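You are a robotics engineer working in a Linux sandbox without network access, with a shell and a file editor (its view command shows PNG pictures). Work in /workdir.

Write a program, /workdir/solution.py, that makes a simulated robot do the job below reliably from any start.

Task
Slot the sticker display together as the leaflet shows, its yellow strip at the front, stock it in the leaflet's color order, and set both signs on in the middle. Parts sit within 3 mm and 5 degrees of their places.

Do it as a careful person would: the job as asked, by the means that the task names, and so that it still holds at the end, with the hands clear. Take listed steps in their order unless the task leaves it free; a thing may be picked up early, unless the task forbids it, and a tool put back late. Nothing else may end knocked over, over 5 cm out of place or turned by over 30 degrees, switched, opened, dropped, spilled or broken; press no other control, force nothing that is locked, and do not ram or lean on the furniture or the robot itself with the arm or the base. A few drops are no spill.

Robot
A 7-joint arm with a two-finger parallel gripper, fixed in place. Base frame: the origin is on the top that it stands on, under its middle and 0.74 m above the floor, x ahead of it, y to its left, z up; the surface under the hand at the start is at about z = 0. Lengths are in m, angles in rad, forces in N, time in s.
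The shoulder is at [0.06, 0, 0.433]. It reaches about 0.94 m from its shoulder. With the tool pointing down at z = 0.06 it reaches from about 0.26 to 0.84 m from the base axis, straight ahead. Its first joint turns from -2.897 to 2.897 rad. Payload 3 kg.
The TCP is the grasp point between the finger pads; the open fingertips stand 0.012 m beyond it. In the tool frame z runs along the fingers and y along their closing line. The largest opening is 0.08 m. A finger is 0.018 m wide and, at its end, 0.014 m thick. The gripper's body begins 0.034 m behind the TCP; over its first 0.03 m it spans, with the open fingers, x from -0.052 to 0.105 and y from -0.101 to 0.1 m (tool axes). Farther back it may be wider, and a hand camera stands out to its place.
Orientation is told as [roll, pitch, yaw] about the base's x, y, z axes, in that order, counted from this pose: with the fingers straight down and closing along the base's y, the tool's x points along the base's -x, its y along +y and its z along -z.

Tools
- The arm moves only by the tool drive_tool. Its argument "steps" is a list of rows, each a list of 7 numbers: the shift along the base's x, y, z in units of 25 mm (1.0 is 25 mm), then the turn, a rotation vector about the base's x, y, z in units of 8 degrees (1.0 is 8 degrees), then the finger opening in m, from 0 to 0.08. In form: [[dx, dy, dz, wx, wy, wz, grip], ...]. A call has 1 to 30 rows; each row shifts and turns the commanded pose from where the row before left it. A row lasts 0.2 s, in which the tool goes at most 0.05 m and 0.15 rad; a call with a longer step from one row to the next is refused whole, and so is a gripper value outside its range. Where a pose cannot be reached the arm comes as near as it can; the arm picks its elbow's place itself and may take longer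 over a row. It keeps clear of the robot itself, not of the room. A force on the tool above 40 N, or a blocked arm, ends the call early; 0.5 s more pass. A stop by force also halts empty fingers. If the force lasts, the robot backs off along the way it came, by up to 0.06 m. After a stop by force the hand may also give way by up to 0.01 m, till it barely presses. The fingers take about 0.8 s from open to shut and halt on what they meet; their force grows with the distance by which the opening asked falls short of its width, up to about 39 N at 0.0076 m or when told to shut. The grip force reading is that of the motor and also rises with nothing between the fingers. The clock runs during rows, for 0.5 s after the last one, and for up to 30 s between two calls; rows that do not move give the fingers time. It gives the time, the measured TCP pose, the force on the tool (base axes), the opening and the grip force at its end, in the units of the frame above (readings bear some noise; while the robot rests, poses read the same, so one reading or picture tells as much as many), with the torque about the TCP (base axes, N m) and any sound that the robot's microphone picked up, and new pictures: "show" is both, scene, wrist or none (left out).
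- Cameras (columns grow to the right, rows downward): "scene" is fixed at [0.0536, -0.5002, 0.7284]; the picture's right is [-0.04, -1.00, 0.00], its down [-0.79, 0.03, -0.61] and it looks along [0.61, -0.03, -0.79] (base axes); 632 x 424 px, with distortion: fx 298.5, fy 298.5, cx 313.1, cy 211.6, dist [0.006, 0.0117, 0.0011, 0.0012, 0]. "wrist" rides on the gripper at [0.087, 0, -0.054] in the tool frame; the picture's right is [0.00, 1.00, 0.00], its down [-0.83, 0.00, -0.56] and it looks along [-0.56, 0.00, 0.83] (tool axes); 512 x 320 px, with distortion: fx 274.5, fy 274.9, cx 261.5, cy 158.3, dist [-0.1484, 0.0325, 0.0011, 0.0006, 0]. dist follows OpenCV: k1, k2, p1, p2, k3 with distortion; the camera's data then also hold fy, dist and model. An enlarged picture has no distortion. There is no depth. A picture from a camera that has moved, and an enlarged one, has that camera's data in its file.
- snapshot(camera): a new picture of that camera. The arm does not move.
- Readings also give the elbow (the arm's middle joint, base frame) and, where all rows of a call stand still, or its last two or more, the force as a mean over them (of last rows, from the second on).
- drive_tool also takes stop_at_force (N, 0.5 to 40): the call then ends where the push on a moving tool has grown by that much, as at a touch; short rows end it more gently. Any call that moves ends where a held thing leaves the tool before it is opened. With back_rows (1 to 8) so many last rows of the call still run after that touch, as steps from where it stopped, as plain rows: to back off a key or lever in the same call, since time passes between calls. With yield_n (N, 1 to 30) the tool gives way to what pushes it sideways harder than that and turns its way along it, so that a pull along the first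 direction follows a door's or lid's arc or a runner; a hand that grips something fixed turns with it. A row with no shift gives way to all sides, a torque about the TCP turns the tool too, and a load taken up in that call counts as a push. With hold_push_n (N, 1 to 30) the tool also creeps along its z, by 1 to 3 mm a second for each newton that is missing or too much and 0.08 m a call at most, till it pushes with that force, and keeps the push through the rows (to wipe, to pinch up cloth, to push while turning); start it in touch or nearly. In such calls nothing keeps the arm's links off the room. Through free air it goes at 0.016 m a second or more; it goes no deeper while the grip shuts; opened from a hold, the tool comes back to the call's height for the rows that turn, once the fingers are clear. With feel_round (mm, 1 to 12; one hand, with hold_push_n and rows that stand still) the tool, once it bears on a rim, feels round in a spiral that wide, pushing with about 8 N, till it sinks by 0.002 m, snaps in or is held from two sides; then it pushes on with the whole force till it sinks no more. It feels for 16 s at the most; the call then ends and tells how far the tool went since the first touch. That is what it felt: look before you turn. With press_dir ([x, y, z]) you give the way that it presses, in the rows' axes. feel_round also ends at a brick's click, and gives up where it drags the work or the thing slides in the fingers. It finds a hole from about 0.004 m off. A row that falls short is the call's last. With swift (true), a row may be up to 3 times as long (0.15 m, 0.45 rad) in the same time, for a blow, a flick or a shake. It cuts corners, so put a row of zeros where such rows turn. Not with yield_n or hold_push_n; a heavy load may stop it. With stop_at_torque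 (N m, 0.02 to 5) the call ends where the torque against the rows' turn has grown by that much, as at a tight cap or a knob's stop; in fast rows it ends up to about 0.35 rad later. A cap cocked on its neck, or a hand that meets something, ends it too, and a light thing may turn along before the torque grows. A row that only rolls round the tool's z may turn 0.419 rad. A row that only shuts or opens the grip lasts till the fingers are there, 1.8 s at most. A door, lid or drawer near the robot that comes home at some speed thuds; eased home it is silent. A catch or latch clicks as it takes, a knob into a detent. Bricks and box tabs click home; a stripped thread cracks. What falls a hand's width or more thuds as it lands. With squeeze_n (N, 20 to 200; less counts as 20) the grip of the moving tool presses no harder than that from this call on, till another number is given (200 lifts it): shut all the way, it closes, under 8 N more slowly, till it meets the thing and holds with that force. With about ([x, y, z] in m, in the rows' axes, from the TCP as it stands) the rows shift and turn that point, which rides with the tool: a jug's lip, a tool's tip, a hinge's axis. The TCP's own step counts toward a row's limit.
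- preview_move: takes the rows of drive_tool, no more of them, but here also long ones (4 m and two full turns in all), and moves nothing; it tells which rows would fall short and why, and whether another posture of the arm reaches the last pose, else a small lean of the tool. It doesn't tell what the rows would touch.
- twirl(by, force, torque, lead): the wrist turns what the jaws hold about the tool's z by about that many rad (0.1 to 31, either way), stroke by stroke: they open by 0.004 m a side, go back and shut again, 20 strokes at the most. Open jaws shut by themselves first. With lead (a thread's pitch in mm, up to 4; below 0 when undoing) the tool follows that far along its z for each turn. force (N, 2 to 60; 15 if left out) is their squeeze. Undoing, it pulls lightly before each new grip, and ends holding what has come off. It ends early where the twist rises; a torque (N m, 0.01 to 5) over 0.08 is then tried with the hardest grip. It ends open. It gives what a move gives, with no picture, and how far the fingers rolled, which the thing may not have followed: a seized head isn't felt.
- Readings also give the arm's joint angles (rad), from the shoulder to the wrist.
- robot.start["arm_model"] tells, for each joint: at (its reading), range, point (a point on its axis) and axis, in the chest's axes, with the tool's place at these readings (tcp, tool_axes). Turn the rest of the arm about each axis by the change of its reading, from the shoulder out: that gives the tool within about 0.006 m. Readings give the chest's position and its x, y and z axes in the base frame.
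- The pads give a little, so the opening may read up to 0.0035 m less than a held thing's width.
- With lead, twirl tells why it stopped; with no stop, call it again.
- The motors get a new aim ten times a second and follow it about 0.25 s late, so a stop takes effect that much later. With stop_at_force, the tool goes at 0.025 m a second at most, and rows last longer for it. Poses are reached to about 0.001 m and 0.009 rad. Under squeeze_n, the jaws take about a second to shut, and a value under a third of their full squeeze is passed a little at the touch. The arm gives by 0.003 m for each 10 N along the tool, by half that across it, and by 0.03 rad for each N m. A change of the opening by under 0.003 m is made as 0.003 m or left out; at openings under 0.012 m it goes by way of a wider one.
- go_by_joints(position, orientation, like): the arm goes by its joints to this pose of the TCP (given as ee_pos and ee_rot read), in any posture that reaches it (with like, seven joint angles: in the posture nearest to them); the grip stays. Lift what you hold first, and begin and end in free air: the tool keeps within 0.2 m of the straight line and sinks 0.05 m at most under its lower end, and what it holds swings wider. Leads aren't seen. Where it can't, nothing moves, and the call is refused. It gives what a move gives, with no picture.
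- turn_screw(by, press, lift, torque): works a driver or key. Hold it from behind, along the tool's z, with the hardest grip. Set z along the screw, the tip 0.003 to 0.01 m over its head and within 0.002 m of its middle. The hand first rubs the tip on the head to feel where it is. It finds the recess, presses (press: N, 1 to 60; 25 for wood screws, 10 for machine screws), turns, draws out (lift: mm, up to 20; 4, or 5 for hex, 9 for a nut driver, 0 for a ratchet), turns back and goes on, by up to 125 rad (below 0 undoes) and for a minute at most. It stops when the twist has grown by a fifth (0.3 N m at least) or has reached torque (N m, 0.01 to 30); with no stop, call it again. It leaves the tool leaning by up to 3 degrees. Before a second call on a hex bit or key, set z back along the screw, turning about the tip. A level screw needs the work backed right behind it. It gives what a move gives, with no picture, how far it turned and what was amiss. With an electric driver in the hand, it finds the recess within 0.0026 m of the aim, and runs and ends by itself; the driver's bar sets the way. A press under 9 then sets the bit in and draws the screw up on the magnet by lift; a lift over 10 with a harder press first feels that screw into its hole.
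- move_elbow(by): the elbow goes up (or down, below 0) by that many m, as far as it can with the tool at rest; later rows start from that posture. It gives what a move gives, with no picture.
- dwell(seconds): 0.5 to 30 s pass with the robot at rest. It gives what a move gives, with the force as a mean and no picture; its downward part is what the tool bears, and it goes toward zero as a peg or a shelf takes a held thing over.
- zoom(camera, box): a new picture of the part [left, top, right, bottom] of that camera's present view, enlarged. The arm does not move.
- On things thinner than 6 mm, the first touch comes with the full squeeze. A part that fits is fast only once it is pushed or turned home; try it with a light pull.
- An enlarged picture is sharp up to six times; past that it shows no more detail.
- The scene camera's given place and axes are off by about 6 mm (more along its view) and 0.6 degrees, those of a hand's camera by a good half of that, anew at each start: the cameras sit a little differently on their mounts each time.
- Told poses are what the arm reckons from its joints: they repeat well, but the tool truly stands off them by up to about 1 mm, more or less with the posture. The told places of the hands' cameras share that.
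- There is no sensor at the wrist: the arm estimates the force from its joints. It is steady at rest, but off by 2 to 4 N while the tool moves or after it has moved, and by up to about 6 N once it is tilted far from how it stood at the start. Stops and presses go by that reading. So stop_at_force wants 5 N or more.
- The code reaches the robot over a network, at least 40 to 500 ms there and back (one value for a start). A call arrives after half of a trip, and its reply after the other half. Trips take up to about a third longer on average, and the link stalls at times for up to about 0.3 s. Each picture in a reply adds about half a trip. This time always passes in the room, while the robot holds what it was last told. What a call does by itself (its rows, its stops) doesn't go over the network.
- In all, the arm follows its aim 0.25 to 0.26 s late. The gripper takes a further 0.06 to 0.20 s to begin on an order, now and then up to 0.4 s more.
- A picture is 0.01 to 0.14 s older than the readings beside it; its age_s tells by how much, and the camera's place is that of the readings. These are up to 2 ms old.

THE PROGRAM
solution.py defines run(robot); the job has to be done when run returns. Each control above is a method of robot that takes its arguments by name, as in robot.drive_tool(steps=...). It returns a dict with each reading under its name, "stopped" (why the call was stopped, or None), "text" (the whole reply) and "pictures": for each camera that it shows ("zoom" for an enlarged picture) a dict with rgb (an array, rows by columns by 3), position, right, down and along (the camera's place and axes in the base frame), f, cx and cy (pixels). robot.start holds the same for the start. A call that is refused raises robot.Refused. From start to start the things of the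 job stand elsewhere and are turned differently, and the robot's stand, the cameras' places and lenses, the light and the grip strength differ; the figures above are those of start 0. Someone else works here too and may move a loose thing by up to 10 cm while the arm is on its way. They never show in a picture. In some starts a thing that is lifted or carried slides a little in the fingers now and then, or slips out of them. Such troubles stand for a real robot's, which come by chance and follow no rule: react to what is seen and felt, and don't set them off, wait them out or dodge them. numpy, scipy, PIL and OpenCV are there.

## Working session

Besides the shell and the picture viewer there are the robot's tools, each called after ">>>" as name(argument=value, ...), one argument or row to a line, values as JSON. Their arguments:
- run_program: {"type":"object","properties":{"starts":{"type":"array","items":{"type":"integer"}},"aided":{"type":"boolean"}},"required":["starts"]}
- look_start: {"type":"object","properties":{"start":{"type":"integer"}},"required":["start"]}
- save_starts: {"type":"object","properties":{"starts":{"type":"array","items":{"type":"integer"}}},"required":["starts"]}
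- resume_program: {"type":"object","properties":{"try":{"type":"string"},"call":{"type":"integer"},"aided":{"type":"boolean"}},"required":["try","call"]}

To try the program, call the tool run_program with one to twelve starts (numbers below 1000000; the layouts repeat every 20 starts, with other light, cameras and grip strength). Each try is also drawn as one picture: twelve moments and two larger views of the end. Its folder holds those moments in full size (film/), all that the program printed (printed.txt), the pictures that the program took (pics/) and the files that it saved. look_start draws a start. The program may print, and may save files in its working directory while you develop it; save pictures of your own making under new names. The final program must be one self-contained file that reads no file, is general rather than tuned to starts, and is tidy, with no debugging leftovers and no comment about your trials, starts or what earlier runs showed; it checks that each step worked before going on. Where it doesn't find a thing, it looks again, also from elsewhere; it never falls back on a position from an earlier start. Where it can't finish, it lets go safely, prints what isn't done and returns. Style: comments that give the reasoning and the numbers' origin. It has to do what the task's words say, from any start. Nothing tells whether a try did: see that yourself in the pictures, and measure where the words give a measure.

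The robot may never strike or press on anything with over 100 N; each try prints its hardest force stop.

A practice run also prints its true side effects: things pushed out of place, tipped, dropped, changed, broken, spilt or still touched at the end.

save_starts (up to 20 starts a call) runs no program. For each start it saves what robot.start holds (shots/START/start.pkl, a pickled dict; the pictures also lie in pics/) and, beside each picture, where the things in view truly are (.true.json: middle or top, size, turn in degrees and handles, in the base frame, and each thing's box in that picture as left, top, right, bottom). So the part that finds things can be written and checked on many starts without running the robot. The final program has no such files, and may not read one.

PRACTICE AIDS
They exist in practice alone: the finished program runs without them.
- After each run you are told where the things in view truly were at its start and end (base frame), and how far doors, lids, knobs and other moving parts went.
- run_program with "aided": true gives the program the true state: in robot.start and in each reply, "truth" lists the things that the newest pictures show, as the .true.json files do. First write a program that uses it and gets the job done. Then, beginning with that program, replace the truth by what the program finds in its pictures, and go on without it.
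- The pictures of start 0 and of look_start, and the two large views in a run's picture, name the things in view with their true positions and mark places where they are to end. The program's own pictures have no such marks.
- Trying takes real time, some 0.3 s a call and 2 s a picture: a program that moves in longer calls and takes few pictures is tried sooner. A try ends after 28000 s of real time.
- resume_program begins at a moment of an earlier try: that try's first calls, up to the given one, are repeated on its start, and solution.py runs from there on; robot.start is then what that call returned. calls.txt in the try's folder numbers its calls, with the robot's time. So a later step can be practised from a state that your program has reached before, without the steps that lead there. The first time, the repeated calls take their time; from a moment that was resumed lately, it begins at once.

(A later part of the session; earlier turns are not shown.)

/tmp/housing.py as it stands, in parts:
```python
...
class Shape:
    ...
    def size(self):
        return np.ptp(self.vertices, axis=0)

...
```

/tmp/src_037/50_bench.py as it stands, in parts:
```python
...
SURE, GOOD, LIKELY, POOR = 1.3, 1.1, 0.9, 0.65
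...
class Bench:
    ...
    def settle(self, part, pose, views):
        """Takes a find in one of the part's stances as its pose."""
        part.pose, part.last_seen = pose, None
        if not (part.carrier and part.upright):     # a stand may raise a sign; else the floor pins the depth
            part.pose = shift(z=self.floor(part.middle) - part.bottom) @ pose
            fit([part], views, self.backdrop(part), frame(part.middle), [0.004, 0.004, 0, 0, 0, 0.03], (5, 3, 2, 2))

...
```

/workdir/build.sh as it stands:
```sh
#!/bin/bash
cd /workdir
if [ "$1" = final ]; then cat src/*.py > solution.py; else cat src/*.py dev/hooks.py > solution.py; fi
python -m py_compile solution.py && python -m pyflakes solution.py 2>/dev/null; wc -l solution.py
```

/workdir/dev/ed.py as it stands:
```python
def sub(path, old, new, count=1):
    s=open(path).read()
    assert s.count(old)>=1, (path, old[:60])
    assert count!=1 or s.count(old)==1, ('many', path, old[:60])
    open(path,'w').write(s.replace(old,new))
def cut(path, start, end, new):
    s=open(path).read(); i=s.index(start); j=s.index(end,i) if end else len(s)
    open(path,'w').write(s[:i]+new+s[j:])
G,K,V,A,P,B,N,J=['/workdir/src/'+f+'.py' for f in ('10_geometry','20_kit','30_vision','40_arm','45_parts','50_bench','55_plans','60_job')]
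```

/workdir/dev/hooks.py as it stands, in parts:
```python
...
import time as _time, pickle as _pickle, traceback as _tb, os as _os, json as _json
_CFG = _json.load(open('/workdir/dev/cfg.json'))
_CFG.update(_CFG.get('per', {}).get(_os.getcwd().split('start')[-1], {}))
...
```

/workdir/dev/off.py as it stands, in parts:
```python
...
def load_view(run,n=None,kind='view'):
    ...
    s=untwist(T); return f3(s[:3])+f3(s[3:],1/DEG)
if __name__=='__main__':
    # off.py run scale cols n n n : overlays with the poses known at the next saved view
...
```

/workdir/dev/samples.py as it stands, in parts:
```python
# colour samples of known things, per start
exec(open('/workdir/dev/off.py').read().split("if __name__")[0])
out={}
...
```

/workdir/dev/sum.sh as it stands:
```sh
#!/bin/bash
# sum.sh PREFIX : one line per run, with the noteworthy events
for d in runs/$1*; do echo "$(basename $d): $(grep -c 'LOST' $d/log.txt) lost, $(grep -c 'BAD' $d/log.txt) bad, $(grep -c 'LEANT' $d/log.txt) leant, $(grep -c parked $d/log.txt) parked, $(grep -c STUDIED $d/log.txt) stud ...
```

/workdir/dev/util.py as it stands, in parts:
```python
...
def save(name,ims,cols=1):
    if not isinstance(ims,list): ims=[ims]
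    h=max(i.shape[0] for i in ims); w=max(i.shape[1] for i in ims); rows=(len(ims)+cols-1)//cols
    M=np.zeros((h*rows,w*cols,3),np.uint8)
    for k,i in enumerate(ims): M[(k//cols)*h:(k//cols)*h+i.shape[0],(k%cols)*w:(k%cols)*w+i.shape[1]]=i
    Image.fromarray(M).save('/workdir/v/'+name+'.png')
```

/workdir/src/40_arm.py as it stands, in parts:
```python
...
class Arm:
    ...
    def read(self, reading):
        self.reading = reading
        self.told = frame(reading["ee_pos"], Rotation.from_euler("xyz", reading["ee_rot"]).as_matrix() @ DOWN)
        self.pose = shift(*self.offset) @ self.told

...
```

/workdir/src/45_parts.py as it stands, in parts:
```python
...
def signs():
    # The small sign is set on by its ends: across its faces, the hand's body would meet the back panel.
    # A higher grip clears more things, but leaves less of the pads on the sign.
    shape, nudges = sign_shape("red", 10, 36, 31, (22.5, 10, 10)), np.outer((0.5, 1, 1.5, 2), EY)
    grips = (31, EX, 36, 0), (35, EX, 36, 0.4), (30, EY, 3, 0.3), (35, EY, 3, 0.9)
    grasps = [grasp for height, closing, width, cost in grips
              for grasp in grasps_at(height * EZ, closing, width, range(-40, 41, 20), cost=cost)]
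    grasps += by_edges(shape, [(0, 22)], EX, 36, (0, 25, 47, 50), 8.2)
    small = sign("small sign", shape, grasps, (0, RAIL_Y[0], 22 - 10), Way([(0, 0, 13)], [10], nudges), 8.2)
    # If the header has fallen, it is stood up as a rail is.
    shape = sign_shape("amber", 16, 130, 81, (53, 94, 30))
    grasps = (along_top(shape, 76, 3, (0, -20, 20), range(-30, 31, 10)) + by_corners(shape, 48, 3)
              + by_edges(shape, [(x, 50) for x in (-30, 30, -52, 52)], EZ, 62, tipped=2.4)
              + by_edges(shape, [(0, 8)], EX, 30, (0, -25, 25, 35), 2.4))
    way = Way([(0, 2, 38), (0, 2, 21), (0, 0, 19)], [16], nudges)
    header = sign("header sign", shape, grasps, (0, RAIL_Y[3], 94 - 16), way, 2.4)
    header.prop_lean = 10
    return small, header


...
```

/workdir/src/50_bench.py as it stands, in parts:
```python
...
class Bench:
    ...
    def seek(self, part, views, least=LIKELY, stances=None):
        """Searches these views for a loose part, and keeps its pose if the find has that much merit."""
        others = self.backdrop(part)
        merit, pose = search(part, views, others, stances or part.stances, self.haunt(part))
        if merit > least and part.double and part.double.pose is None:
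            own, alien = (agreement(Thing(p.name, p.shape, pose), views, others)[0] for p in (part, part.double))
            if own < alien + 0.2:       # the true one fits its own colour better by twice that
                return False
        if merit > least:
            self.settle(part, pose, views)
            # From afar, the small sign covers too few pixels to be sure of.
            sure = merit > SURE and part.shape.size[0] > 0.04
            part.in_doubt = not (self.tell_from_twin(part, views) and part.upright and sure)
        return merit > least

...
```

>>> run_program(
  starts=[312,332,301,304,307,309,303,305,306,308,314,316],
  aided=true,
)

```text
start 312: the program ran to its end; ended at 546 s after 217 calls; force stops 0; side effects: none; picture: runs/048_start312/film.png
truly, at the start (base frame, m): low step middle [0.298, -0.264, 0.021], turned 57.0 degrees; high step middle [0.262, -0.191, 0.033], turned 45.0 degrees; stepped side middle [0.38, -0.112, 0.06], turned 45.0 degrees; stepped side middle [0.426, -0.066, 0.06], turned 45.0 degrees; slotted rail middle [0.463, -0.393, 0.02], turned 45.0 degrees; slotted rail middle [0.424, -0.354, 0.02], turned 45.0 degrees; slotted rail middle [0.385, -0.315, 0.02], turned 45.0 degrees; back panel middle [0.346, -0.276, 0.032], turned 45.0 degrees; red sticker box middle [0.913, 0.005, 0.041], turned -140.0 degrees; orange sticker box middle [0.736, 0.192, 0.041], turned 176.0 degrees; yellow sticker box middle [0.783, -0.093, 0.041], turned -48.0 degrees; green sticker box middle [0.678, 0.001, 0.041], turned -136.0 degrees; teal sticker box middle [0.85, 0.061, 0.041], turned 19.0 degrees; blue sticker box middle [0.687, 0.141, 0.041], turned -115.0 degrees; purple sticker box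 middle [0.762, 0.006, 0.041], turned -77.0 degrees; pink sticker box middle [0.781, 0.125, 0.041], turned 19.0 degrees
truly, at the end (base frame, m): low step middle [0.557, -0.133, 0.039], turned 45.0 degrees; high step middle [0.54, -0.116, 0.051], turned 45.0 degrees; stepped side middle [0.608, -0.078, 0.07], turned 45.0 degrees; stepped side middle [0.502, -0.183, 0.07], turned 45.0 degrees; slotted rail middle [0.463, -0.393, 0.02], turned 45.0 degrees; slotted rail middle [0.424, -0.354, 0.02], turned 45.0 degrees; slotted rail middle [0.385, -0.315, 0.02], turned 45.0 degrees; back panel middle [0.347, -0.276, 0.032], turned 45.0 degrees; red sticker box middle [0.913, 0.005, 0.041], turned -140.0 degrees; orange sticker box middle [0.736, 0.192, 0.041], turned 176.0 degrees; yellow sticker box middle [0.513, -0.284, 0.041], turned -60.0 degrees; green sticker box middle [0.662, 0.218, 0.041], turned -120.0 degrees; teal sticker box middle [0.85, 0.061, 0.041], turned 19.0 degrees; blue sticker box middle [0.687, 0.141, 0.041], turned -115.0 degrees; purple sticker box middle [0.633, 0.064, 0.041], turned -120.0 degrees; pink sticker box middle [0.781, 0.125, 0.041], turned 19.0 degrees

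start 332: the program ran to its end; ended at 325 s after 139 calls; force stops 1, the hardest at 40 N; side effects: none; picture: runs/048_start332/film.png
truly, at the start (base frame, m): low step middle [0.298, -0.264, 0.021], turned 58.0 degrees; high step middle [0.262, -0.191, 0.033], turned 45.0 degrees; stepped side middle [0.38, -0.112, 0.06], turned 45.0 degrees; stepped side middle [0.426, -0.066, 0.06], turned 45.0 degrees; slotted rail middle [0.463, -0.393, 0.02], turned 45.0 degrees; slotted rail middle [0.424, -0.354, 0.02], turned 45.0 degrees; slotted rail middle [0.385, -0.315, 0.02], turned 45.0 degrees; back panel middle [0.346, -0.276, 0.032], turned 45.0 degrees; red sticker box middle [0.913, 0.005, 0.041], turned -140.0 degrees; orange sticker box middle [0.736, 0.192, 0.041], turned 176.0 degrees; yellow sticker box middle [0.783, -0.093, 0.041], turned -48.0 degrees; green sticker box middle [0.678, 0.001, 0.041], turned -136.0 degrees; teal sticker box middle [0.85, 0.061, 0.041], turned 19.0 degrees; blue sticker box middle [0.687, 0.141, 0.041], turned -115.0 degrees; purple sticker box middle [0.762, 0.006, 0.041], turned -77.0 degrees; pink sticker box middle [0.781, 0.125, 0.041], turned 19.0 degrees
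truly, at the end (base frame, m): low step middle [0.557, -0.133, 0.039], turned 45.0 degrees; high step middle [0.539, -0.116, 0.051], turned 45.0 degrees; stepped side middle [0.608, -0.078, 0.07], turned 45.0 degrees; stepped side middle [0.503, -0.184, 0.07], turned 45.0 degrees; slotted rail middle [0.463, -0.393, 0.02], turned 45.0 degrees; slotted rail middle [0.424, -0.354, 0.02], turned 45.0 degrees; slotted rail middle [0.385, -0.315, 0.02], turned 45.0 degrees; back panel middle [0.346, -0.276, 0.032], turned 45.0 degrees; red sticker box middle [0.913, 0.005, 0.041], turned -140.0 degrees; orange sticker box middle [0.736, 0.192, 0.041], turned 176.0 degrees; yellow sticker box middle [0.783, -0.093, 0.041], turned -48.0 degrees; green sticker box middle [0.678, 0.001, 0.041], turned -136.0 degrees; teal sticker box middle [0.85, 0.061, 0.041], turned 19.0 degrees; blue sticker box middle [0.687, 0.141, 0.041], turned -115.0 degrees; purple sticker box middle [0.762, 0.006, 0.041], turned -77.0 degrees; pink sticker box middle [0.781, 0.125, 0.041], turned 19.0 degrees

start 301: the program ran to its end; ended at 427 s after 162 calls; force stops 0; side effects: none; picture: runs/048_start301/film.png
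truly, at the start (base frame, m): low step middle [0.375, -0.163, 0.021], turned 45.0 degrees; high step middle [0.332, -0.12, 0.033], turned 45.0 degrees; stepped side middle [0.451, -0.041, 0.06], turned 45.0 degrees; stepped side middle [0.497, 0.005, 0.06], turned 45.0 degrees; slotted rail middle [0.534, -0.322, 0.02], turned 45.0 degrees; slotted rail middle [0.495, -0.283, 0.02], turned 45.0 degrees; slotted rail middle [0.456, -0.244, 0.02], turned 45.0 degrees; back panel middle [0.417, -0.205, 0.032], turned 45.0 degrees; red sticker box middle [0.726, 0.043, 0.041], turned 152.0 degrees; orange sticker box middle [0.841, -0.041, 0.041], turned 56.0 degrees; yellow sticker box middle [0.872, 0.168, 0.041], turned 149.0 degrees; green sticker box middle [0.87, 0.022, 0.041], turned -36.0 degrees; teal sticker box middle [0.91, 0.074, 0.041], turned 28.0 degrees; blue sticker box middle [0.695, 0.115, 0.041], turned 60.0 degrees; purple sticker box middle [0.823, 0.066, 0.041], turned 161.0 degrees; pink sticker box middle [0.779, 0.279, 0.041], turned -162.0 degrees
truly, at the end (base frame, m): low step middle [0.628, -0.062, 0.039], turned 45.0 degrees; high step middle [0.611, -0.044, 0.051], turned 45.0 degrees; stepped side middle [0.679, -0.007, 0.07], turned 45.0 degrees; stepped side middle [0.574, -0.113, 0.07], turned 45.0 degrees; slotted rail middle [0.534, -0.322, 0.02], turned 45.0 degrees; slotted rail middle [0.495, -0.283, 0.02], turned 45.0 degrees; slotted rail middle [0.456, -0.244, 0.02], turned 45.0 degrees; back panel middle [0.417, -0.205, 0.032], turned 45.0 degrees; red sticker box middle [0.726, 0.043, 0.041], turned 152.0 degrees; orange sticker box middle [0.841, -0.041, 0.041], turned 56.0 degrees; yellow sticker box middle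 [0.872, 0.168, 0.041], turned 149.0 degrees; green sticker box middle [0.87, 0.022, 0.041], turned -36.0 degrees; teal sticker box middle [0.91, 0.074, 0.041], turned 28.0 degrees; blue sticker box middle [0.695, 0.115, 0.041], turned 60.0 degrees; purple sticker box middle [0.823, 0.066, 0.041], turned 161.0 degrees; pink sticker box middle [0.779, 0.279, 0.041], turned -162.0 degrees

start 304: the program ran to its end; ended at 529 s after 216 calls; force stops 0; side effects: none; picture: runs/048_start304/film.png
truly, at the start (base frame, m): low step middle [0.304, -0.233, 0.021], turned 45.0 degrees; high step middle [0.262, -0.191, 0.033], turned 45.0 degrees; stepped side middle [0.38, -0.112, 0.06], turned 45.0 degrees; stepped side middle [0.426, -0.066, 0.06], turned 45.0 degrees; slotted rail middle [0.463, -0.393, 0.02], turned 45.0 degrees; slotted rail middle [0.424, -0.354, 0.02], turned 45.0 degrees; slotted rail middle [0.385, -0.315, 0.02], turned 45.0 degrees; back panel middle [0.346, -0.276, 0.032], turned 45.0 degrees; red sticker box middle [0.912, 0.045, 0.041], turned 39.0 degrees; orange sticker box middle [0.74, 0.221, 0.041], turned 67.0 degrees; yellow sticker box middle [0.665, -0.235, 0.041], turned -90.0 degrees; green sticker box middle [0.805, -0.002, 0.041], turned -68.0 degrees; teal sticker box middle [0.691, -0.165, 0.041], turned -45.0 degrees; blue sticker box middle [0.865, 0.075, 0.041], turned -167.0 degrees; purple sticker box middle [0.694, 0.006, 0.041], turned 80.0 degrees; pink sticker box middle [0.704, 0.153, 0.041], turned -51.0 degrees
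truly, at the end (base frame, m): low step middle [0.557, -0.133, 0.039], turned 45.0 degrees; high step middle [0.54, -0.116, 0.051], turned 45.0 degrees; stepped side middle [0.608, -0.078, 0.07], turned 45.0 degrees; stepped side middle [0.502, -0.183, 0.07], turned 45.0 degrees; slotted rail middle [0.463, -0.393, 0.02], turned 45.0 degrees; slotted rail middle [0.424, -0.354, 0.02], turned 45.0 degrees; slotted rail middle [0.385, -0.315, 0.02], turned 45.0 degrees; back panel middle [0.279, -0.338, 0.032], turned 120.0 degrees; red sticker box middle [0.912, 0.045, 0.041], turned 39.0 degrees; orange sticker box middle [0.74, 0.221, 0.041], turned 67.0 degrees; yellow sticker box middle [0.665, -0.235, 0.041], turned -90.0 degrees; green sticker box middle [0.805, -0.002, 0.041], turned -68.0 degrees; teal sticker box middle [0.667, 0.093, 0.041], turned 0.0 degrees; blue sticker box middle [0.866, 0.075, 0.041], turned -167.0 degrees; purple sticker box middle [0.694, 0.006, 0.041], turned 80.0 degrees; pink sticker box middle [0.704, 0.153, 0.041], turned -51.0 degrees

start 307: the program ran to its end; ended at 479 s after 215 calls; force stops 0; side effects: none; picture: runs/048_start307/film.png
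truly, at the start (base frame, m): low step middle [0.259, -0.146, 0.021], turned 40.0 degrees; high step middle [0.262, -0.049, 0.033], turned 45.0 degrees; stepped side middle [0.38, 0.03, 0.06], turned 45.0 degrees; stepped side middle [0.426, 0.076, 0.06], turned 45.0 degrees; slotted rail middle [0.463, -0.251, 0.02], turned 45.0 degrees; slotted rail middle [0.424, -0.212, 0.02], turned 45.0 degrees; slotted rail middle [0.385, -0.173, 0.02], turned 45.0 degrees; back panel middle [0.346, -0.134, 0.032], turned 45.0 degrees; red sticker box middle [0.802, 0.076, 0.041], turned -59.0 degrees; orange sticker box middle [0.845, 0.336, 0.023], turned 51.0 degrees; yellow sticker box middle [0.75, 0.143, 0.041], turned -163.0 degrees; green sticker box middle [0.719, 0.221, 0.041], turned 133.0 degrees; teal sticker box middle [0.907, 0.179, 0.041], turned 163.0 degrees; blue sticker box middle [0.49, 0.185, 0.041], turned 41.0 degrees; purple sticker box middle [0.624, 0.223, 0.041], turned 18.0 degrees; pink sticker box middle [0.764, 0.023, 0.041], turned -68.0 degrees
truly, at the end (base frame, m): low step middle [0.556, 0.009, 0.039], turned 45.0 degrees; high step middle [0.539, 0.026, 0.051], turned 45.0 degrees; stepped side middle [0.607, 0.063, 0.07], turned 45.0 degrees; stepped side middle [0.501, -0.041, 0.071], turned -135.0 degrees; slotted rail middle [0.463, -0.251, 0.02], turned 45.0 degrees; slotted rail middle [0.424, -0.212, 0.02], turned 45.0 degrees; slotted rail middle [0.385, -0.173, 0.02], turned 45.0 degrees; back panel middle [0.346, -0.134, 0.032], turned 45.0 degrees; red sticker box middle [0.802, 0.076, 0.041], turned -59.0 degrees; orange sticker box middle [0.845, 0.336, 0.023], turned 51.0 degrees; yellow sticker box middle [0.75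, 0.143, 0.041], turned -163.0 degrees; green sticker box middle [0.719, 0.221, 0.041], turned 133.0 degrees; teal sticker box middle [0.907, 0.179, 0.041], turned 163.0 degrees; blue sticker box middle [0.505, -0.128, 0.041], turned -30.0 degrees; purple sticker box middle [0.624, 0.223, 0.041], turned 18.0 degrees; pink sticker box middle [0.478, 0.112, 0.041], turned -30.0 degrees

start 309: the program ran to its end; ended at 486 s after 186 calls; force stops 0; side effects: none; picture: runs/048_start309/film.png
truly, at the start (base frame, m): low step middle [0.304, -0.233, 0.021], turned 45.0 degrees; high step middle [0.262, -0.191, 0.033], turned 45.0 degrees; stepped side middle [0.38, -0.112, 0.06], turned 45.0 degrees; stepped side middle [0.426, -0.066, 0.06], turned 45.0 degrees; slotted rail middle [0.463, -0.393, 0.02], turned 45.0 degrees; slotted rail middle [0.424, -0.354, 0.02], turned 45.0 degrees; slotted rail middle [0.385, -0.315, 0.02], turned 45.0 degrees; back panel middle [0.346, -0.276, 0.032], turned 45.0 degrees; red sticker box middle [0.732, 0.182, 0.041], turned -44.0 degrees; orange sticker box middle [0.605, 0.19, 0.041], turned -170.0 degrees; yellow sticker box middle [0.657, 0.091, 0.041], turned 167.0 degrees; green sticker box middle [0.694, 0.223, 0.041], turned 47.0 degrees; teal sticker box middle [0.889, -0.016, 0.041], turned 156.0 degrees; blue sticker box middle [0.657, -0.192, 0.041], turned -136.0 degrees; purple sticker box middle [0.757, 0.094, 0.041], turned -114.0 degrees; pink sticker box middle [0.871, 0.059, 0.041], turned 166.0 degrees
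truly, at the end (base frame, m): low step middle [0.557, -0.133, 0.039], turned 45.0 degrees; high step middle [0.539, -0.115, 0.051], turned 45.0 degrees; stepped side middle [0.608, -0.078, 0.07], turned 45.0 degrees; stepped side middle [0.503, -0.184, 0.07], turned 45.0 degrees; slotted rail middle [0.463, -0.393, 0.02], turned 45.0 degrees; slotted rail middle [0.424, -0.354, 0.02], turned 45.0 degrees; slotted rail middle [0.385, -0.315, 0.02], turned 45.0 degrees; back panel middle [0.347, -0.276, 0.032], turned 45.0 degrees; red sticker box middle [0.732, 0.182, 0.041], turned -44.0 degrees; orange sticker box middle [0.605, 0.189, 0.041], turned -170.0 degrees; yellow sticker box middle [0.657, 0.091, 0.041], turned 167.0 degrees; green sticker box middle [0.694, 0.223, 0.041], turned 47.0 degrees; teal sticker box middle [0.889, -0.016, 0.041], turned 156.0 degrees; blue sticker box middle [0.657, -0.192, 0.041], turned -136.0 degrees; purple sticker box middle [0.757, 0.094, 0.041], turned -114.0 degrees; pink sticker box middle [0.871, 0.059, 0.041], turned 166.0 degrees

start 303: the program ran to its end; ended at 388 s after 147 calls; force stops 0; side effects: none; picture: runs/048_start303/film.png
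truly, at the start (base frame, m): low step middle [0.293, -0.274, 0.021], turned 45.0 degrees; high step middle [0.303, -0.163, 0.033], turned 42.0 degrees; stepped side middle [0.38, -0.112, 0.06], turned 45.0 degrees; stepped side middle [0.426, -0.066, 0.06], turned 45.0 degrees; slotted rail middle [0.463, -0.393, 0.02], turned 45.0 degrees; slotted rail middle [0.424, -0.354, 0.02], turned 45.0 degrees; slotted rail middle [0.385, -0.315, 0.02], turned 45.0 degrees; back panel middle [0.346, -0.276, 0.032], turned 45.0 degrees; red sticker box middle [0.694, 0.064, 0.041], turned -32.0 degrees; orange sticker box middle [0.709, -0.136, 0.041], turned 142.0 degrees; yellow sticker box middle [0.702, -0.189, 0.041], turned 137.0 degrees; green sticker box middle [0.666, -0.222, 0.041], turned -14.0 degrees; teal sticker box middle [0.853, 0.076, 0.041], turned -142.0 degrees; blue sticker box middle [0.826, 0.129, 0.041], turned -34.0 degrees; purple sticker box middle [0.686, 0.238, 0.041], turned -97.0 degrees; pink sticker box middle [0.909, 0.038, 0.041], turned -151.0 degrees
truly, at the end (base frame, m): low step middle [0.557, -0.132, 0.039], turned 45.0 degrees; high step middle [0.539, -0.115, 0.051], turned 45.0 degrees; stepped side middle [0.38, -0.112, 0.06], turned 45.0 degrees; stepped side middle [0.426, -0.066, 0.06], turned 45.0 degrees; slotted rail middle [0.463, -0.393, 0.02], turned 45.0 degrees; slotted rail middle [0.424, -0.354, 0.02], turned 45.0 degrees; slotted rail middle [0.385, -0.315, 0.02], turned 45.0 degrees; back panel middle [0.679, 0.004, 0.032], turned 150.0 degrees; red sticker box middle [0.694, 0.064, 0.041], turned -32.0 degrees; orange sticker box middle [0.709, -0.136, 0.041], turned 142.0 degrees; yellow sticker box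 middle [0.702, -0.189, 0.041], turned 137.0 degrees; green sticker box middle [0.666, -0.222, 0.041], turned -14.0 degrees; teal sticker box middle [0.853, 0.076, 0.041], turned -142.0 degrees; blue sticker box middle [0.826, 0.129, 0.041], turned -34.0 degrees; purple sticker box middle [0.686, 0.238, 0.041], turned -97.0 degrees; pink sticker box middle [0.909, 0.038, 0.041], turned -151.0 degrees

start 305: the program ran to its end; ended at 420 s after 150 calls; force stops 0; side effects: none; picture: runs/048_start305/film.png
truly, at the start (base frame, m): low step middle [0.356, -0.076, 0.021], turned 43.0 degrees; high step middle [0.262, -0.049, 0.033], turned 45.0 degrees; stepped side middle [0.38, 0.03, 0.06], turned 45.0 degrees; stepped side middle [0.426, 0.076, 0.06], turned 45.0 degrees; slotted rail middle [0.463, -0.251, 0.02], turned 45.0 degrees; slotted rail middle [0.424, -0.212, 0.02], turned 45.0 degrees; slotted rail middle [0.385, -0.173, 0.02], turned 45.0 degrees; back panel middle [0.346, -0.134, 0.032], turned 45.0 degrees; red sticker box middle [0.727, -0.017, 0.041], turned -109.0 degrees; orange sticker box middle [0.782, 0.148, 0.041], turned 120.0 degrees; yellow sticker box middle [0.73, 0.188, 0.041], turned 6.0 degrees; green sticker box middle [0.833, 0.088, 0.041], turned -135.0 degrees; teal sticker box middle [0.74, 0.32, 0.041], turned -140.0 degrees; blue sticker box middle [0.446, 0.128, 0.041], turned -49.0 degrees; purple sticker box middle [0.719, 0.261, 0.041], turned -26.0 degrees; pink sticker box middle [0.834, 0.202, 0.041], turned -129.0 degrees
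truly, at the end (base frame, m): low step middle [0.557, 0.009, 0.039], turned 45.0 degrees; high step middle [0.54, 0.026, 0.051], turned 45.0 degrees; stepped side middle [0.38, 0.03, 0.06], turned 45.0 degrees; stepped side middle [0.426, 0.076, 0.06], turned 45.0 degrees; slotted rail middle [0.463, -0.251, 0.02], turned 45.0 degrees; slotted rail middle [0.424, -0.212, 0.02], turned 45.0 degrees; slotted rail middle [0.385, -0.173, 0.02], turned 45.0 degrees; back panel middle [0.683, 0.136, 0.032], turned 150.0 degrees; red sticker box middle [0.727, -0.017, 0.041], turned -109.0 degrees; orange sticker box middle [0.782, 0.148, 0.041], turned 120.0 degrees; yellow sticker box middle [0.73, 0.188, 0.041], turned 6.0 degrees; green sticker box middle [0.833, 0.088, 0.041], turned -135.0 degrees; teal sticker box middle [0.74, 0.32, 0.041], turned -140.0 degrees; blue sticker box middle [0.446, 0.128, 0.041], turned -49.0 degrees; purple sticker box middle [0.719, 0.261, 0.041], turned -26.0 degrees; pink sticker box middle [0.834, 0.202, 0.041], turned -129.0 degrees

start 306: the program ran to its end; ended at 474 s after 168 calls; force stops 0; side effects: none; picture: runs/048_start306/film.png
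truly, at the start (base frame, m): low step middle [0.304, -0.233, 0.021], turned 45.0 degrees; high step middle [0.262, -0.191, 0.033], turned 45.0 degrees; stepped side middle [0.38, -0.112, 0.06], turned 45.0 degrees; stepped side middle [0.426, -0.066, 0.06], turned 45.0 degrees; slotted rail middle [0.463, -0.393, 0.02], turned 45.0 degrees; slotted rail middle [0.424, -0.354, 0.02], turned 45.0 degrees; slotted rail middle [0.385, -0.315, 0.02], turned 45.0 degrees; back panel middle [0.346, -0.276, 0.032], turned 45.0 degrees; red sticker box middle [0.79, 0.095, 0.041], turned -158.0 degrees; orange sticker box middle [0.449, -0.029, 0.041], turned -9.0 degrees; yellow sticker box middle [0.506, 0.06, 0.041], turned 59.0 degrees; green sticker box middle [0.699, 0.216, 0.041], turned -47.0 degrees; teal sticker box middle [0.894, 0.005, 0.041], turned -41.0 degrees; blue sticker box middle [0.748, 0.051, 0.041], turned 6.0 degrees; purple sticker box middle [0.701, -0.019, 0.041], turned -168.0 degrees; pink sticker box middle [0.691, -0.142, 0.041], turned -15.0 degrees
truly, at the end (base frame, m): low step middle [0.557, -0.132, 0.039], turned 45.0 degrees; high step middle [0.539, -0.115, 0.051], turned 45.0 degrees; stepped side middle [0.37, -0.102, 0.06], turned 45.0 degrees; stepped side middle [0.416, -0.055, 0.06], turned 45.0 degrees; slotted rail middle [0.463, -0.393, 0.02], turned 45.0 degrees; slotted rail middle [0.424, -0.354, 0.02], turned 45.0 degrees; slotted rail middle [0.385, -0.315, 0.02], turned 45.0 degrees; back panel middle [0.346, -0.276, 0.032], turned 45.0 degrees; red sticker box middle [0.79, 0.095, 0.041], turned -158.0 degrees; orange sticker box middle [0.449, -0.029, 0.041], turned -9.0 degrees; yellow sticker box middle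 [0.506, 0.06, 0.041], turned 59.0 degrees; green sticker box middle [0.699, 0.216, 0.041], turned -47.0 degrees; teal sticker box middle [0.894, 0.005, 0.041], turned -41.0 degrees; blue sticker box middle [0.748, 0.051, 0.041], turned 6.0 degrees; purple sticker box middle [0.701, -0.019, 0.041], turned -168.0 degrees; pink sticker box middle [0.691, -0.142, 0.041], turned -15.0 degrees

start 308: the program ran to its end; ended at 357 s after 152 calls; force stops 0; side effects: none; picture: runs/048_start308/film.png
truly, at the start (base frame, m): low step middle [0.304, -0.233, 0.021], turned 45.0 degrees; high step middle [0.262, -0.191, 0.033], turned 45.0 degrees; stepped side middle [0.38, -0.112, 0.06], turned 45.0 degrees; stepped side middle [0.426, -0.066, 0.06], turned 45.0 degrees; slotted rail middle [0.463, -0.393, 0.02], turned 45.0 degrees; slotted rail middle [0.424, -0.354, 0.02], turned 45.0 degrees; slotted rail middle [0.385, -0.315, 0.02], turned 45.0 degrees; back panel middle [0.346, -0.276, 0.032], turned 45.0 degrees; red sticker box middle [0.674, -0.166, 0.041], turned -105.0 degrees; orange sticker box middle [0.536, 0.01, 0.041], turned 137.0 degrees; yellow sticker box middle [0.611, 0.065, 0.041], turned -78.0 degrees; green sticker box middle [0.539, 0.065, 0.041], turned -45.0 degrees; teal sticker box middle [0.887, -0.013, 0.041], turned -34.0 degrees; blue sticker box middle [0.716, -0.189, 0.041], turned 46.0 degrees; purple sticker box middle [0.757, 0.136, 0.041], turned -137.0 degrees; pink sticker box middle [0.791, -0.045, 0.041], turned -170.0 degrees
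truly, at the end (base frame, m): low step middle [0.557, -0.133, 0.039], turned 45.0 degrees; high step middle [0.54, -0.115, 0.051], turned 45.0 degrees; stepped side middle [0.38, -0.112, 0.06], turned 45.0 degrees; stepped side middle [0.422, -0.062, 0.06], turned 45.0 degrees; slotted rail middle [0.463, -0.393, 0.02], turned 45.0 degrees; slotted rail middle [0.424, -0.354, 0.02], turned 45.0 degrees; slotted rail middle [0.385, -0.315, 0.02], turned 45.0 degrees; back panel middle [0.682, 0.035, 0.032], turned 90.0 degrees; red sticker box middle [0.674, -0.166, 0.041], turned -105.0 degrees; orange sticker box middle [0.536, 0.01, 0.041], turned 137.0 degrees; yellow sticker box middle [0.611, 0.065, 0.041], turned -78.0 degrees; green sticker box middle [0.539, 0.065, 0.041], turned -45.0 degrees; teal sticker box middle [0.887, -0.013, 0.041], turned -34.0 degrees; blue sticker box middle [0.716, -0.189, 0.041], turned 46.0 degrees; purple sticker box middle [0.757, 0.136, 0.041], turned -137.0 degrees; pink sticker box middle [0.791, -0.045, 0.041], turned -170.0 degrees

start 314: the program ran to its end; ended at 301 s after 139 calls; force stops 0; side effects: none; picture: runs/048_start314/film.png
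truly, at the start (base frame, m): low step middle [0.25, -0.13, 0.021], turned 0.0 degrees; high step middle [0.25, -0.07, 0.033], turned 0.0 degrees; stepped side middle [0.39, -0.098, 0.06], turned 0.0 degrees; stepped side middle [0.455, -0.098, 0.06], turned 0.0 degrees; slotted rail middle [0.25, -0.355, 0.02], turned 0.0 degrees; slotted rail middle [0.25, -0.3, 0.02], turned 0.0 degrees; slotted rail middle [0.25, -0.245, 0.02], turned 0.0 degrees; back panel middle [0.25, -0.19, 0.032], turned 0.0 degrees; red sticker box middle [0.87, -0.315, 0.041], turned -10.0 degrees; orange sticker box middle [0.735, -0.278, 0.041], turned 153.0 degrees; yellow sticker box middle [0.637, -0.107, 0.041], turned 153.0 degrees; green sticker box middle [0.749, -0.151, 0.041], turned -60.0 degrees; teal sticker box middle [0.837, -0.361, 0.041], turned -38.0 degrees; blue sticker box middle [0.627, -0.263, 0.041], turned 89.0 degrees; purple sticker box middle [0.746, -0.219, 0.041], turned -104.0 degrees; pink sticker box middle [0.682, -0.347, 0.041], turned -58.0 degrees
truly, at the end (base frame, m): low step middle [0.5, -0.238, 0.039], turned 0.0 degrees; high step middle [0.5, -0.213, 0.051], turned 0.0 degrees; stepped side middle [0.39, -0.098, 0.06], turned 0.0 degrees; stepped side middle [0.455, -0.098, 0.06], turned 0.0 degrees; slotted rail middle [0.25, -0.355, 0.02], turned 0.0 degrees; slotted rail middle [0.25, -0.3, 0.02], turned 0.0 degrees; slotted rail middle [0.25, -0.245, 0.02], turned 0.0 degrees; back panel middle [0.25, -0.19, 0.032], turned 0.0 degrees; red sticker box middle [0.87, -0.315, 0.041], turned -10.0 degrees; orange sticker box middle [0.735, -0.278, 0.041], turned 153.0 degrees; yellow sticker box middle [0.637, -0.107, 0.041], turned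 153.0 degrees; green sticker box middle [0.749, -0.151, 0.041], turned -60.0 degrees; teal sticker box middle [0.837, -0.361, 0.041], turned -38.0 degrees; blue sticker box middle [0.627, -0.263, 0.041], turned 89.0 degrees; purple sticker box middle [0.746, -0.219, 0.041], turned -104.0 degrees; pink sticker box middle [0.682, -0.347, 0.041], turned -58.0 degrees

start 316: the program ran to its end; ended at 385 s after 133 calls; force stops 1, the hardest at 40 N; side effects: none; picture: runs/048_start316/film.png
truly, at the start (base frame, m): low step middle [0.289, -0.233, 0.021], turned -143.0 degrees; high step middle [0.262, -0.191, 0.033], turned 45.0 degrees; stepped side middle [0.38, -0.112, 0.06], turned 45.0 degrees; stepped side middle [0.426, -0.066, 0.06], turned 45.0 degrees; slotted rail middle [0.463, -0.393, 0.02], turned 45.0 degrees; slotted rail middle [0.424, -0.354, 0.02], turned 45.0 degrees; slotted rail middle [0.385, -0.315, 0.02], turned 45.0 degrees; back panel middle [0.346, -0.276, 0.032], turned 45.0 degrees; red sticker box middle [0.737, 0.189, 0.041], turned 61.0 degrees; orange sticker box middle [0.762, 0.009, 0.041], turned -74.0 degrees; yellow sticker box middle [0.863, 0.052, 0.041], turned -65.0 degrees; green sticker box middle [0.537, -0.001, 0.041], turned -137.0 degrees; teal sticker box middle [0.598, 0.17, 0.041], turned -19.0 degrees; blue sticker box middle [0.67, -0.176, 0.041], turned 100.0 degrees; purple sticker box middle [0.716, -0.139, 0.041], turned 67.0 degrees; pink sticker box middle [0.799, -0.04, 0.041], turned 75.0 degrees
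truly, at the end (base frame, m): low step middle [0.557, -0.133, 0.039], turned 45.0 degrees; high step middle [0.54, -0.115, 0.051], turned 45.0 degrees; stepped side middle [0.379, -0.111, 0.06], turned 45.0 degrees; stepped side middle [0.426, -0.066, 0.06], turned 45.0 degrees; slotted rail middle [0.463, -0.392, 0.02], turned 45.0 degrees; slotted rail middle [0.424, -0.354, 0.02], turned 45.0 degrees; slotted rail middle [0.385, -0.315, 0.02], turned 45.0 degrees; back panel middle [0.346, -0.276, 0.032], turned 45.0 degrees; red sticker box middle [0.737, 0.19, 0.041], turned 61.0 degrees; orange sticker box middle [0.762, 0.009, 0.041], turned -74.0 degrees; yellow sticker box middle [0.863, 0.052, 0.041], turned -65.0 degrees; green sticker box middle [0.537, -0.001, 0.041], turned -137.0 degrees; teal sticker box middle [0.598, 0.17, 0.041], turned -19.0 degrees; blue sticker box middle [0.67, -0.176, 0.041], turned 100.0 degrees; purple sticker box middle [0.716, -0.139, 0.041], turned 67.0 degrees; pink sticker box middle [0.799, -0.04, 0.041], turned 75.0 degrees
```

```bash
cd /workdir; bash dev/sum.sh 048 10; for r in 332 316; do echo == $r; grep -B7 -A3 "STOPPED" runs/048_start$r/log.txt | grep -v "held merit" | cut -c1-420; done
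```

```text
048_start301: 2 lost, 0 bad, 0 leant, 1 parked, 5 studied | 69 LOST left side;69 it slipped out of the fingers;111 LOST right side;111 it slipped out of the fingers;134 it cannot be gripped squarely;162 STOP until;
048_start303: 2 lost, 0 bad, 0 leant, 2 parked, 3 studied | 51 LOST low step;51 it slipped out of the fingers;80 it cannot be gripped squarely;121 LOST high step;121 it slipped out of the fingers;147 STOP until;
048_start304: 3 lost, 0 bad, 0 leant, 5 parked, 3 studied | 64 LOST left side;64 it slipped out of the fingers;128 LOST right side;128 it slipped out of the fingers;161 STOPPED stopped in row 21: the held thing;161 LOST right side;161 it slipped out of the fingers;216 STOP until;
048_start305: 2 lost, 0 bad, 0 leant, 2 parked, 4 studied | 48 LOST low step;48 it slipped out of the fingers;75 it cannot be gripped squarely;113 LOST high step;113 it slipped out of the fingers;150 STOP until;
048_start306: 2 lost, 0 bad, 0 leant, 2 parked, 4 studied | 28 it is not where it was seen;49 LOST low step;49 it slipped out of the fingers;117 LOST high step;117 it slipped out of the fingers;136 the fingers closed to 24 mm;168 STOP until;
048_start307: 2 lost, 0 bad, 0 leant, 6 parked, 3 studied | 97 LOST left side;97 it slipped out of the fingers;150 LOST right side;150 it slipped out of the fingers;215 STOP until;
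048_start308: 2 lost, 0 bad, 0 leant, 3 parked, 2 studied | 35 LOST low step;35 it slipped out of the fingers;85 LOST high step;85 it slipped out of the fingers;117 it is not where it was seen;152 STOP until;
048_start309: 2 lost, 0 bad, 0 leant, 3 parked, 3 studied | 93 LOST left side;93 it slipped out of the fingers;136 LOST right side;136 it slipped out of the fingers;186 STOP until;
048_start312: 2 lost, 0 bad, 0 leant, 6 parked, 2 studied | 68 LOST left side;68 it slipped out of the fingers;186 LOST right side;186 it slipped out of the fingers;217 STOP until;
048_start314: 2 lost, 0 bad, 0 leant, 3 parked, 1 studied | 35 LOST low step;35 it slipped out of the fingers;68 LOST high step;68 it slipped out of the fingers;139 STOP until;
048_start316: 2 lost, 0 bad, 0 leant, 0 parked, 4 studied | 35 LOST high step;35 it slipped out of the fingers;57 LOST low step;57 it slipped out of the fingers;92 the fingers closed to 26 mm;109 STOPPED stopped in row 1: the force on th;109 the fingers closed to 28 mm;133 STOP until;
048_start332: 2 lost, 0 bad, 0 leant, 0 parked, 2 studied | 67 LOST left side;67 it slipped out of the fingers;105 LOST right side;105 it slipped out of the fingers;114 the arm fell 4 mm and 0 degrees short (st;139 STOP until;
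== 332
== 316
[ 92  252s] TROUBLE in take : the fingers closed to 26 mm
[ 92  252s]   RECOVER None
[ 94  257s] HIGH STEP real 309 cpu 44 j3 -0.2
[101  282s]   STUDIED high step True [0.82, 1.76] at (-137 130 8) up [-0.    0.53  0.85]  TRUE-est (-2 0 1) tilt 33/32 yaw 0
[101  282s]   plan high step cpu 3.3 high step
[105  304s]   plan high step cpu 3.2 high step
[107  311s]   last look 1.36 (-0.0 0.8 -0.5)(-0.0 0.1 0.2)  TRUE-est (-1 0 1) tilt 33/32 yaw 0
[109  315s] STOPPED stopped in row 1: the force on the tool passed its limit at 40 N (the readings are from after the stop); the commanded pose is now the measured one | time_s: 314.6 ee_pos: [0.406, -0.1504, 0.0551] ee_rot: [0.213, 0.009, 2.51] contact_force: [0.0, -1.1, 0.9] mean force: [-0.57, -0.13, 4.39] torque: [-0.17, -0.02, 0.05] finger_gap: 0.0283 grasp_force: 0.6 joint angles: [-0.421, 0.574, -0.075, 2.513,
[109  315s] TROUBLE in take : the fingers closed to 28 mm
[109  315s]   RECOVER None
[111  319s] HIGH STEP real 359 cpu 53 j3 0.2
```

```bash
cd /workdir && sed -n '/^\[ 57/,$p' runs/048_start316/log.txt | grep -v "held merit" | cut -c1-200 | head -50; echo; sed -n '/^\[105/,$p' runs/048_start332/log.txt | grep -v "held merit" | cut -c1-400 | head -24; cat > /tmp/t3.py <<'E'
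exec(open('/workdir/dev/off.py').read().split("if __name__")[0])
ims=[]
for run,ns in (('048_start316',(97,101)),('048_start332',(109,112))):
    fs=sorted(int(f[-7:-4]) for f in glob.glob(f'/workdir/runs/{run}/view*'))
    for n in ns:
        n=min(fs,key=lambda k:abs(k-n)); job,view=load_view(run,n); im=cv2.resize(np.ascontiguousarray(view.rgb.astype(np.uint8)[::-1,::-1]),(512,320)); cv2.putText(im,f'{run} {n}',(4,14),0,0.5,(255,0,255),1); ims.append(im)
save('a',ims,2)
E
python3 /tmp/t3.py
```

```text
[ 57  158s]   DROPPED ON PURPOSE low step from 66 mm
[ 57  158s]   LOST low step
[ 57  158s] TROUBLE in hover : it slipped out of the fingers
[ 57  158s]   RECOVER None
[ 59  161s] LOW STEP real 198 cpu 32 j3 0.2
[ 61  166s]   seek low step False False 
[ 69  193s]   STUDIED low step True [0.81, 1.83] at (-208 87 14) up [0.24 0.31 0.92]  TRUE-est (-1 1 -1) tilt 23/23 yaw -1
[ 73  204s]   last look 1.79 (0.6 0.2 -0.2)(0.0 0.0 0.0)  TRUE-est (-2 -0 -1) tilt 23/23 yaw -1
[ 77  209s]   took low step (45 0 23) w 24 open 30 gap 23.4 lean 19 roll 0 price 5.65 r 0.43  TRUE-est (-2 -0 -1) tilt 23/23 yaw -1
[ 81  226s]   lower h=0.3 off (-0.1 0.8) F (-0 -0 0)  
[ 84  230s]   inspect low step ok 1 merit 1.45 0.4 mm 0.3 deg (-0.2 0.2 0.0)  TRUE-est (-2 -1 -0) tilt 0/0 yaw -0
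[ 84  230s] HIGH STEP real 277 cpu 39 j3 2.1
[ 86  237s]   unwound [-1.564, -0.956, 1.22, 2.164, 0.883, 1.477, -0.67] [-0.016, -0.19, 0.012, 2.236, 0.002, 1.089, -0.007]
[ 86  237s]   plan high step cpu 2.0 high step
[ 88  242s]   plan high step cpu 2.0 high step
[ 90  247s]   last look 1.80 (0.4 0.1 -0.1)(0.0 -0.1 -0.1)  TRUE-est (-1 -0 -1) tilt 44/44 yaw 0
[ 92  252s] TROUBLE in take : the fingers closed to 26 mm
[ 92  252s]   RECOVER None
[ 94  257s] HIGH STEP real 309 cpu 44 j3 -0.2
[101  282s]   STUDIED high step True [0.82, 1.76] at (-137 130 8) up [-0.    0.53  0.85]  TRUE-est (-2 0 1) tilt 33/32 yaw 0
[101  282s]   plan high step cpu 3.3 high step
[105  304s]   plan high step cpu 3.2 high step
[107  311s]   last look 1.36 (-0.0 0.8 -0.5)(-0.0 0.1 0.2)  TRUE-est (-1 0 1) tilt 33/32 yaw 0
[109  315s] STOPPED stopped in row 1: the force on the tool passed its limit at 40 N (the readings are from after the stop); the commanded pose is now the measured one | time_s: 314.6 ee_pos: [0.406, 
[109  315s] TROUBLE in take : the fingers closed to 28 mm
[109  315s]   RECOVER None
[111  319s] HIGH STEP real 359 cpu 53 j3 0.2
[119  351s]   STUDIED high step True [1.83, 1.84] at (-141 130 6) up [0. 0. 1.]  TRUE-est (-2 0 -0) tilt 0/0 yaw -0
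[123  363s]   last look 1.89 (-0.3 0.1 0.0)(0.0 0.0 0.0)  TRUE-est (-1 -0 -0) tilt 0/0 yaw -0
[127  369s]   took high step (45 0 45) w 24 open 31 gap 23.5 lean 0 roll 0 price 4.60 r 0.43  TRUE-est (-1 -0 -0) tilt 0/0 yaw -0
[129  375s]   display True share 0.98 (-0.7 -0.8 0.0)(-0.0 -0.0 -0.1)
[130  380s]   lower h=-0.3 off (0.2 0.2) F (-1 -0 0)  
[133  384s]   inspect high step ok 1 merit 1.55 0.4 mm 0.3 deg (0.4 0.1 -0.2)  TRUE-est (-1 0 -0) tilt 0/0 yaw -0
[133  384s] LEFT SIDE real 422 cpu 58 j3 0.6
[133  384s] STOP until
[133  384s] END real 422

[105  244s]   DROPPED ON PURPOSE right side from 126 mm
[105  244s]   LOST right side
[105  244s] TROUBLE in hover : it slipped out of the fingers
[105  244s]   RECOVER None
[107  247s] RIGHT SIDE real 315 cpu 30 j3 0.9
[109  249s]   seek right side True (390.8 -112.3 60.0)  TRUE-est (-0 2 12) tilt 0/0 yaw -0
[113  254s]   last look 1.22 (2.3 -0.0 0.0)(0.0 0.0 -1.1)  TRUE-est (1 0 12) tilt 0/0 yaw 0
[114  257s] TROUBLE in move : the arm fell 4 mm and 0 degrees short (stopped in row 5: the force on the tool passed its limit at 40 N (the readings are from after the stop); the commanded pose is now the measured one)
[114  257s]    goal (373.3 -96.1 85.0) text time_s: 256.7 ee_pos: [0.3737, -0.0972, 0.0889] ee_rot: [0.002, 0.0, -0.784] contact_force: [0.3, -0.7, 0.6] torque: [-0.01, 0.08, 0.01] finger_gap: 0.024 grasp_force: 0.0 joint angles: [-0.342, 0.45, -0.171, 2.744, -1.007, -0.089, 1.292] elbow: [0.254, -0.0841, 0.682] joints allow a turn about the tool's z of: [2.618, -5.236] chest position: [-0.0, 0.0,
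[114  257s]   RECOVER None
[116  260s] RIGHT SIDE real 329 cpu 31 j3 0.3
[123  283s]   STUDIED right side True [0.91, 1.72] at (-104 131 45) up [-0.  0.  1.]  TRUE-est (1 -0 -0) tilt 0/0 yaw -0
[129  302s]   last look 1.69 (0.2 -0.2 0.0)(-0.0 0.0 0.0)  TRUE-est (-0 -0 -0) tilt 0/0 yaw -0
[132  307s]   took right side (22 0 76) w 6 open 24 gap 6.1 lean 0 roll 0 price 3.14 r 0.38  TRUE-est (-0 -0 -0) tilt 0/0 yaw -0
[136  321s]   lower h=0.1 off (0.2 0.1) F (-1 -0 2)  
[139  324s]   inspect right side ok 1 merit 1.84 0.2 mm 0.1 deg (0.1 -0.0 -0.1)  TRUE-est (0 -0 -0) tilt 0/0 yaw -0
[139  324s] FRONT RAIL real 385 cpu 34 j3 0.7
[139  324s] STOP until
[139  324s] END real 385
```

View /workdir/v/a.png

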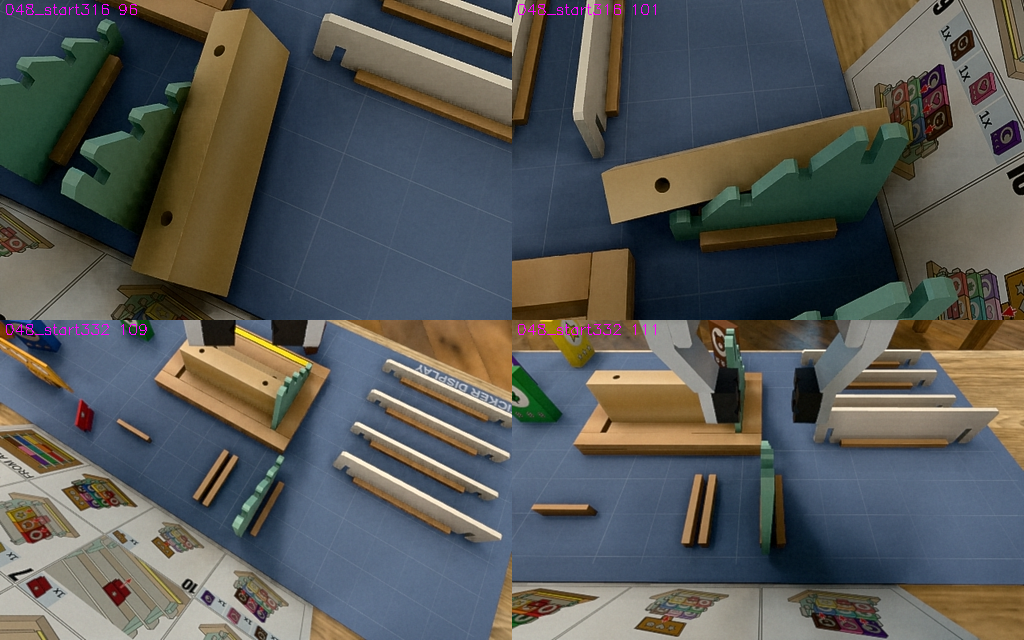

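```bash
cd /workdir && python3 - <<'E'
exec(open('/workdir/dev/ed.py').read())
sub(B,'''            self.settle(part, pose, views)
            # From afar, the small sign covers too few pixels to be sure of.
            sure = merit > SURE and part.shape.size[0] > 0.04
''','''            # From afar, the small sign covers too few pixels to be sure of, and what was lost may rest on something.
            sure = merit > SURE and part.shape.size[0] > 0.04 and part.last_seen is None
            self.settle(part, pose, views)
''')
import json
per={}
for s in (320,322,325,334,338,339): per[str(s)]={"drops":{"rail":2,"panel":1},"where":[0.05,0.85],"until":"small sign"}
for s in (323,327,328,330,331,337): per[str(s)]={"drops":{"sign":2},"where":[0.03,0.85],"skip":"box"}
json.dump({"real":2700,"scene":0,"per":per},open('/workdir/dev/cfg.json','w'))
E
./build.sh
```

```text
2602 solution.py
```

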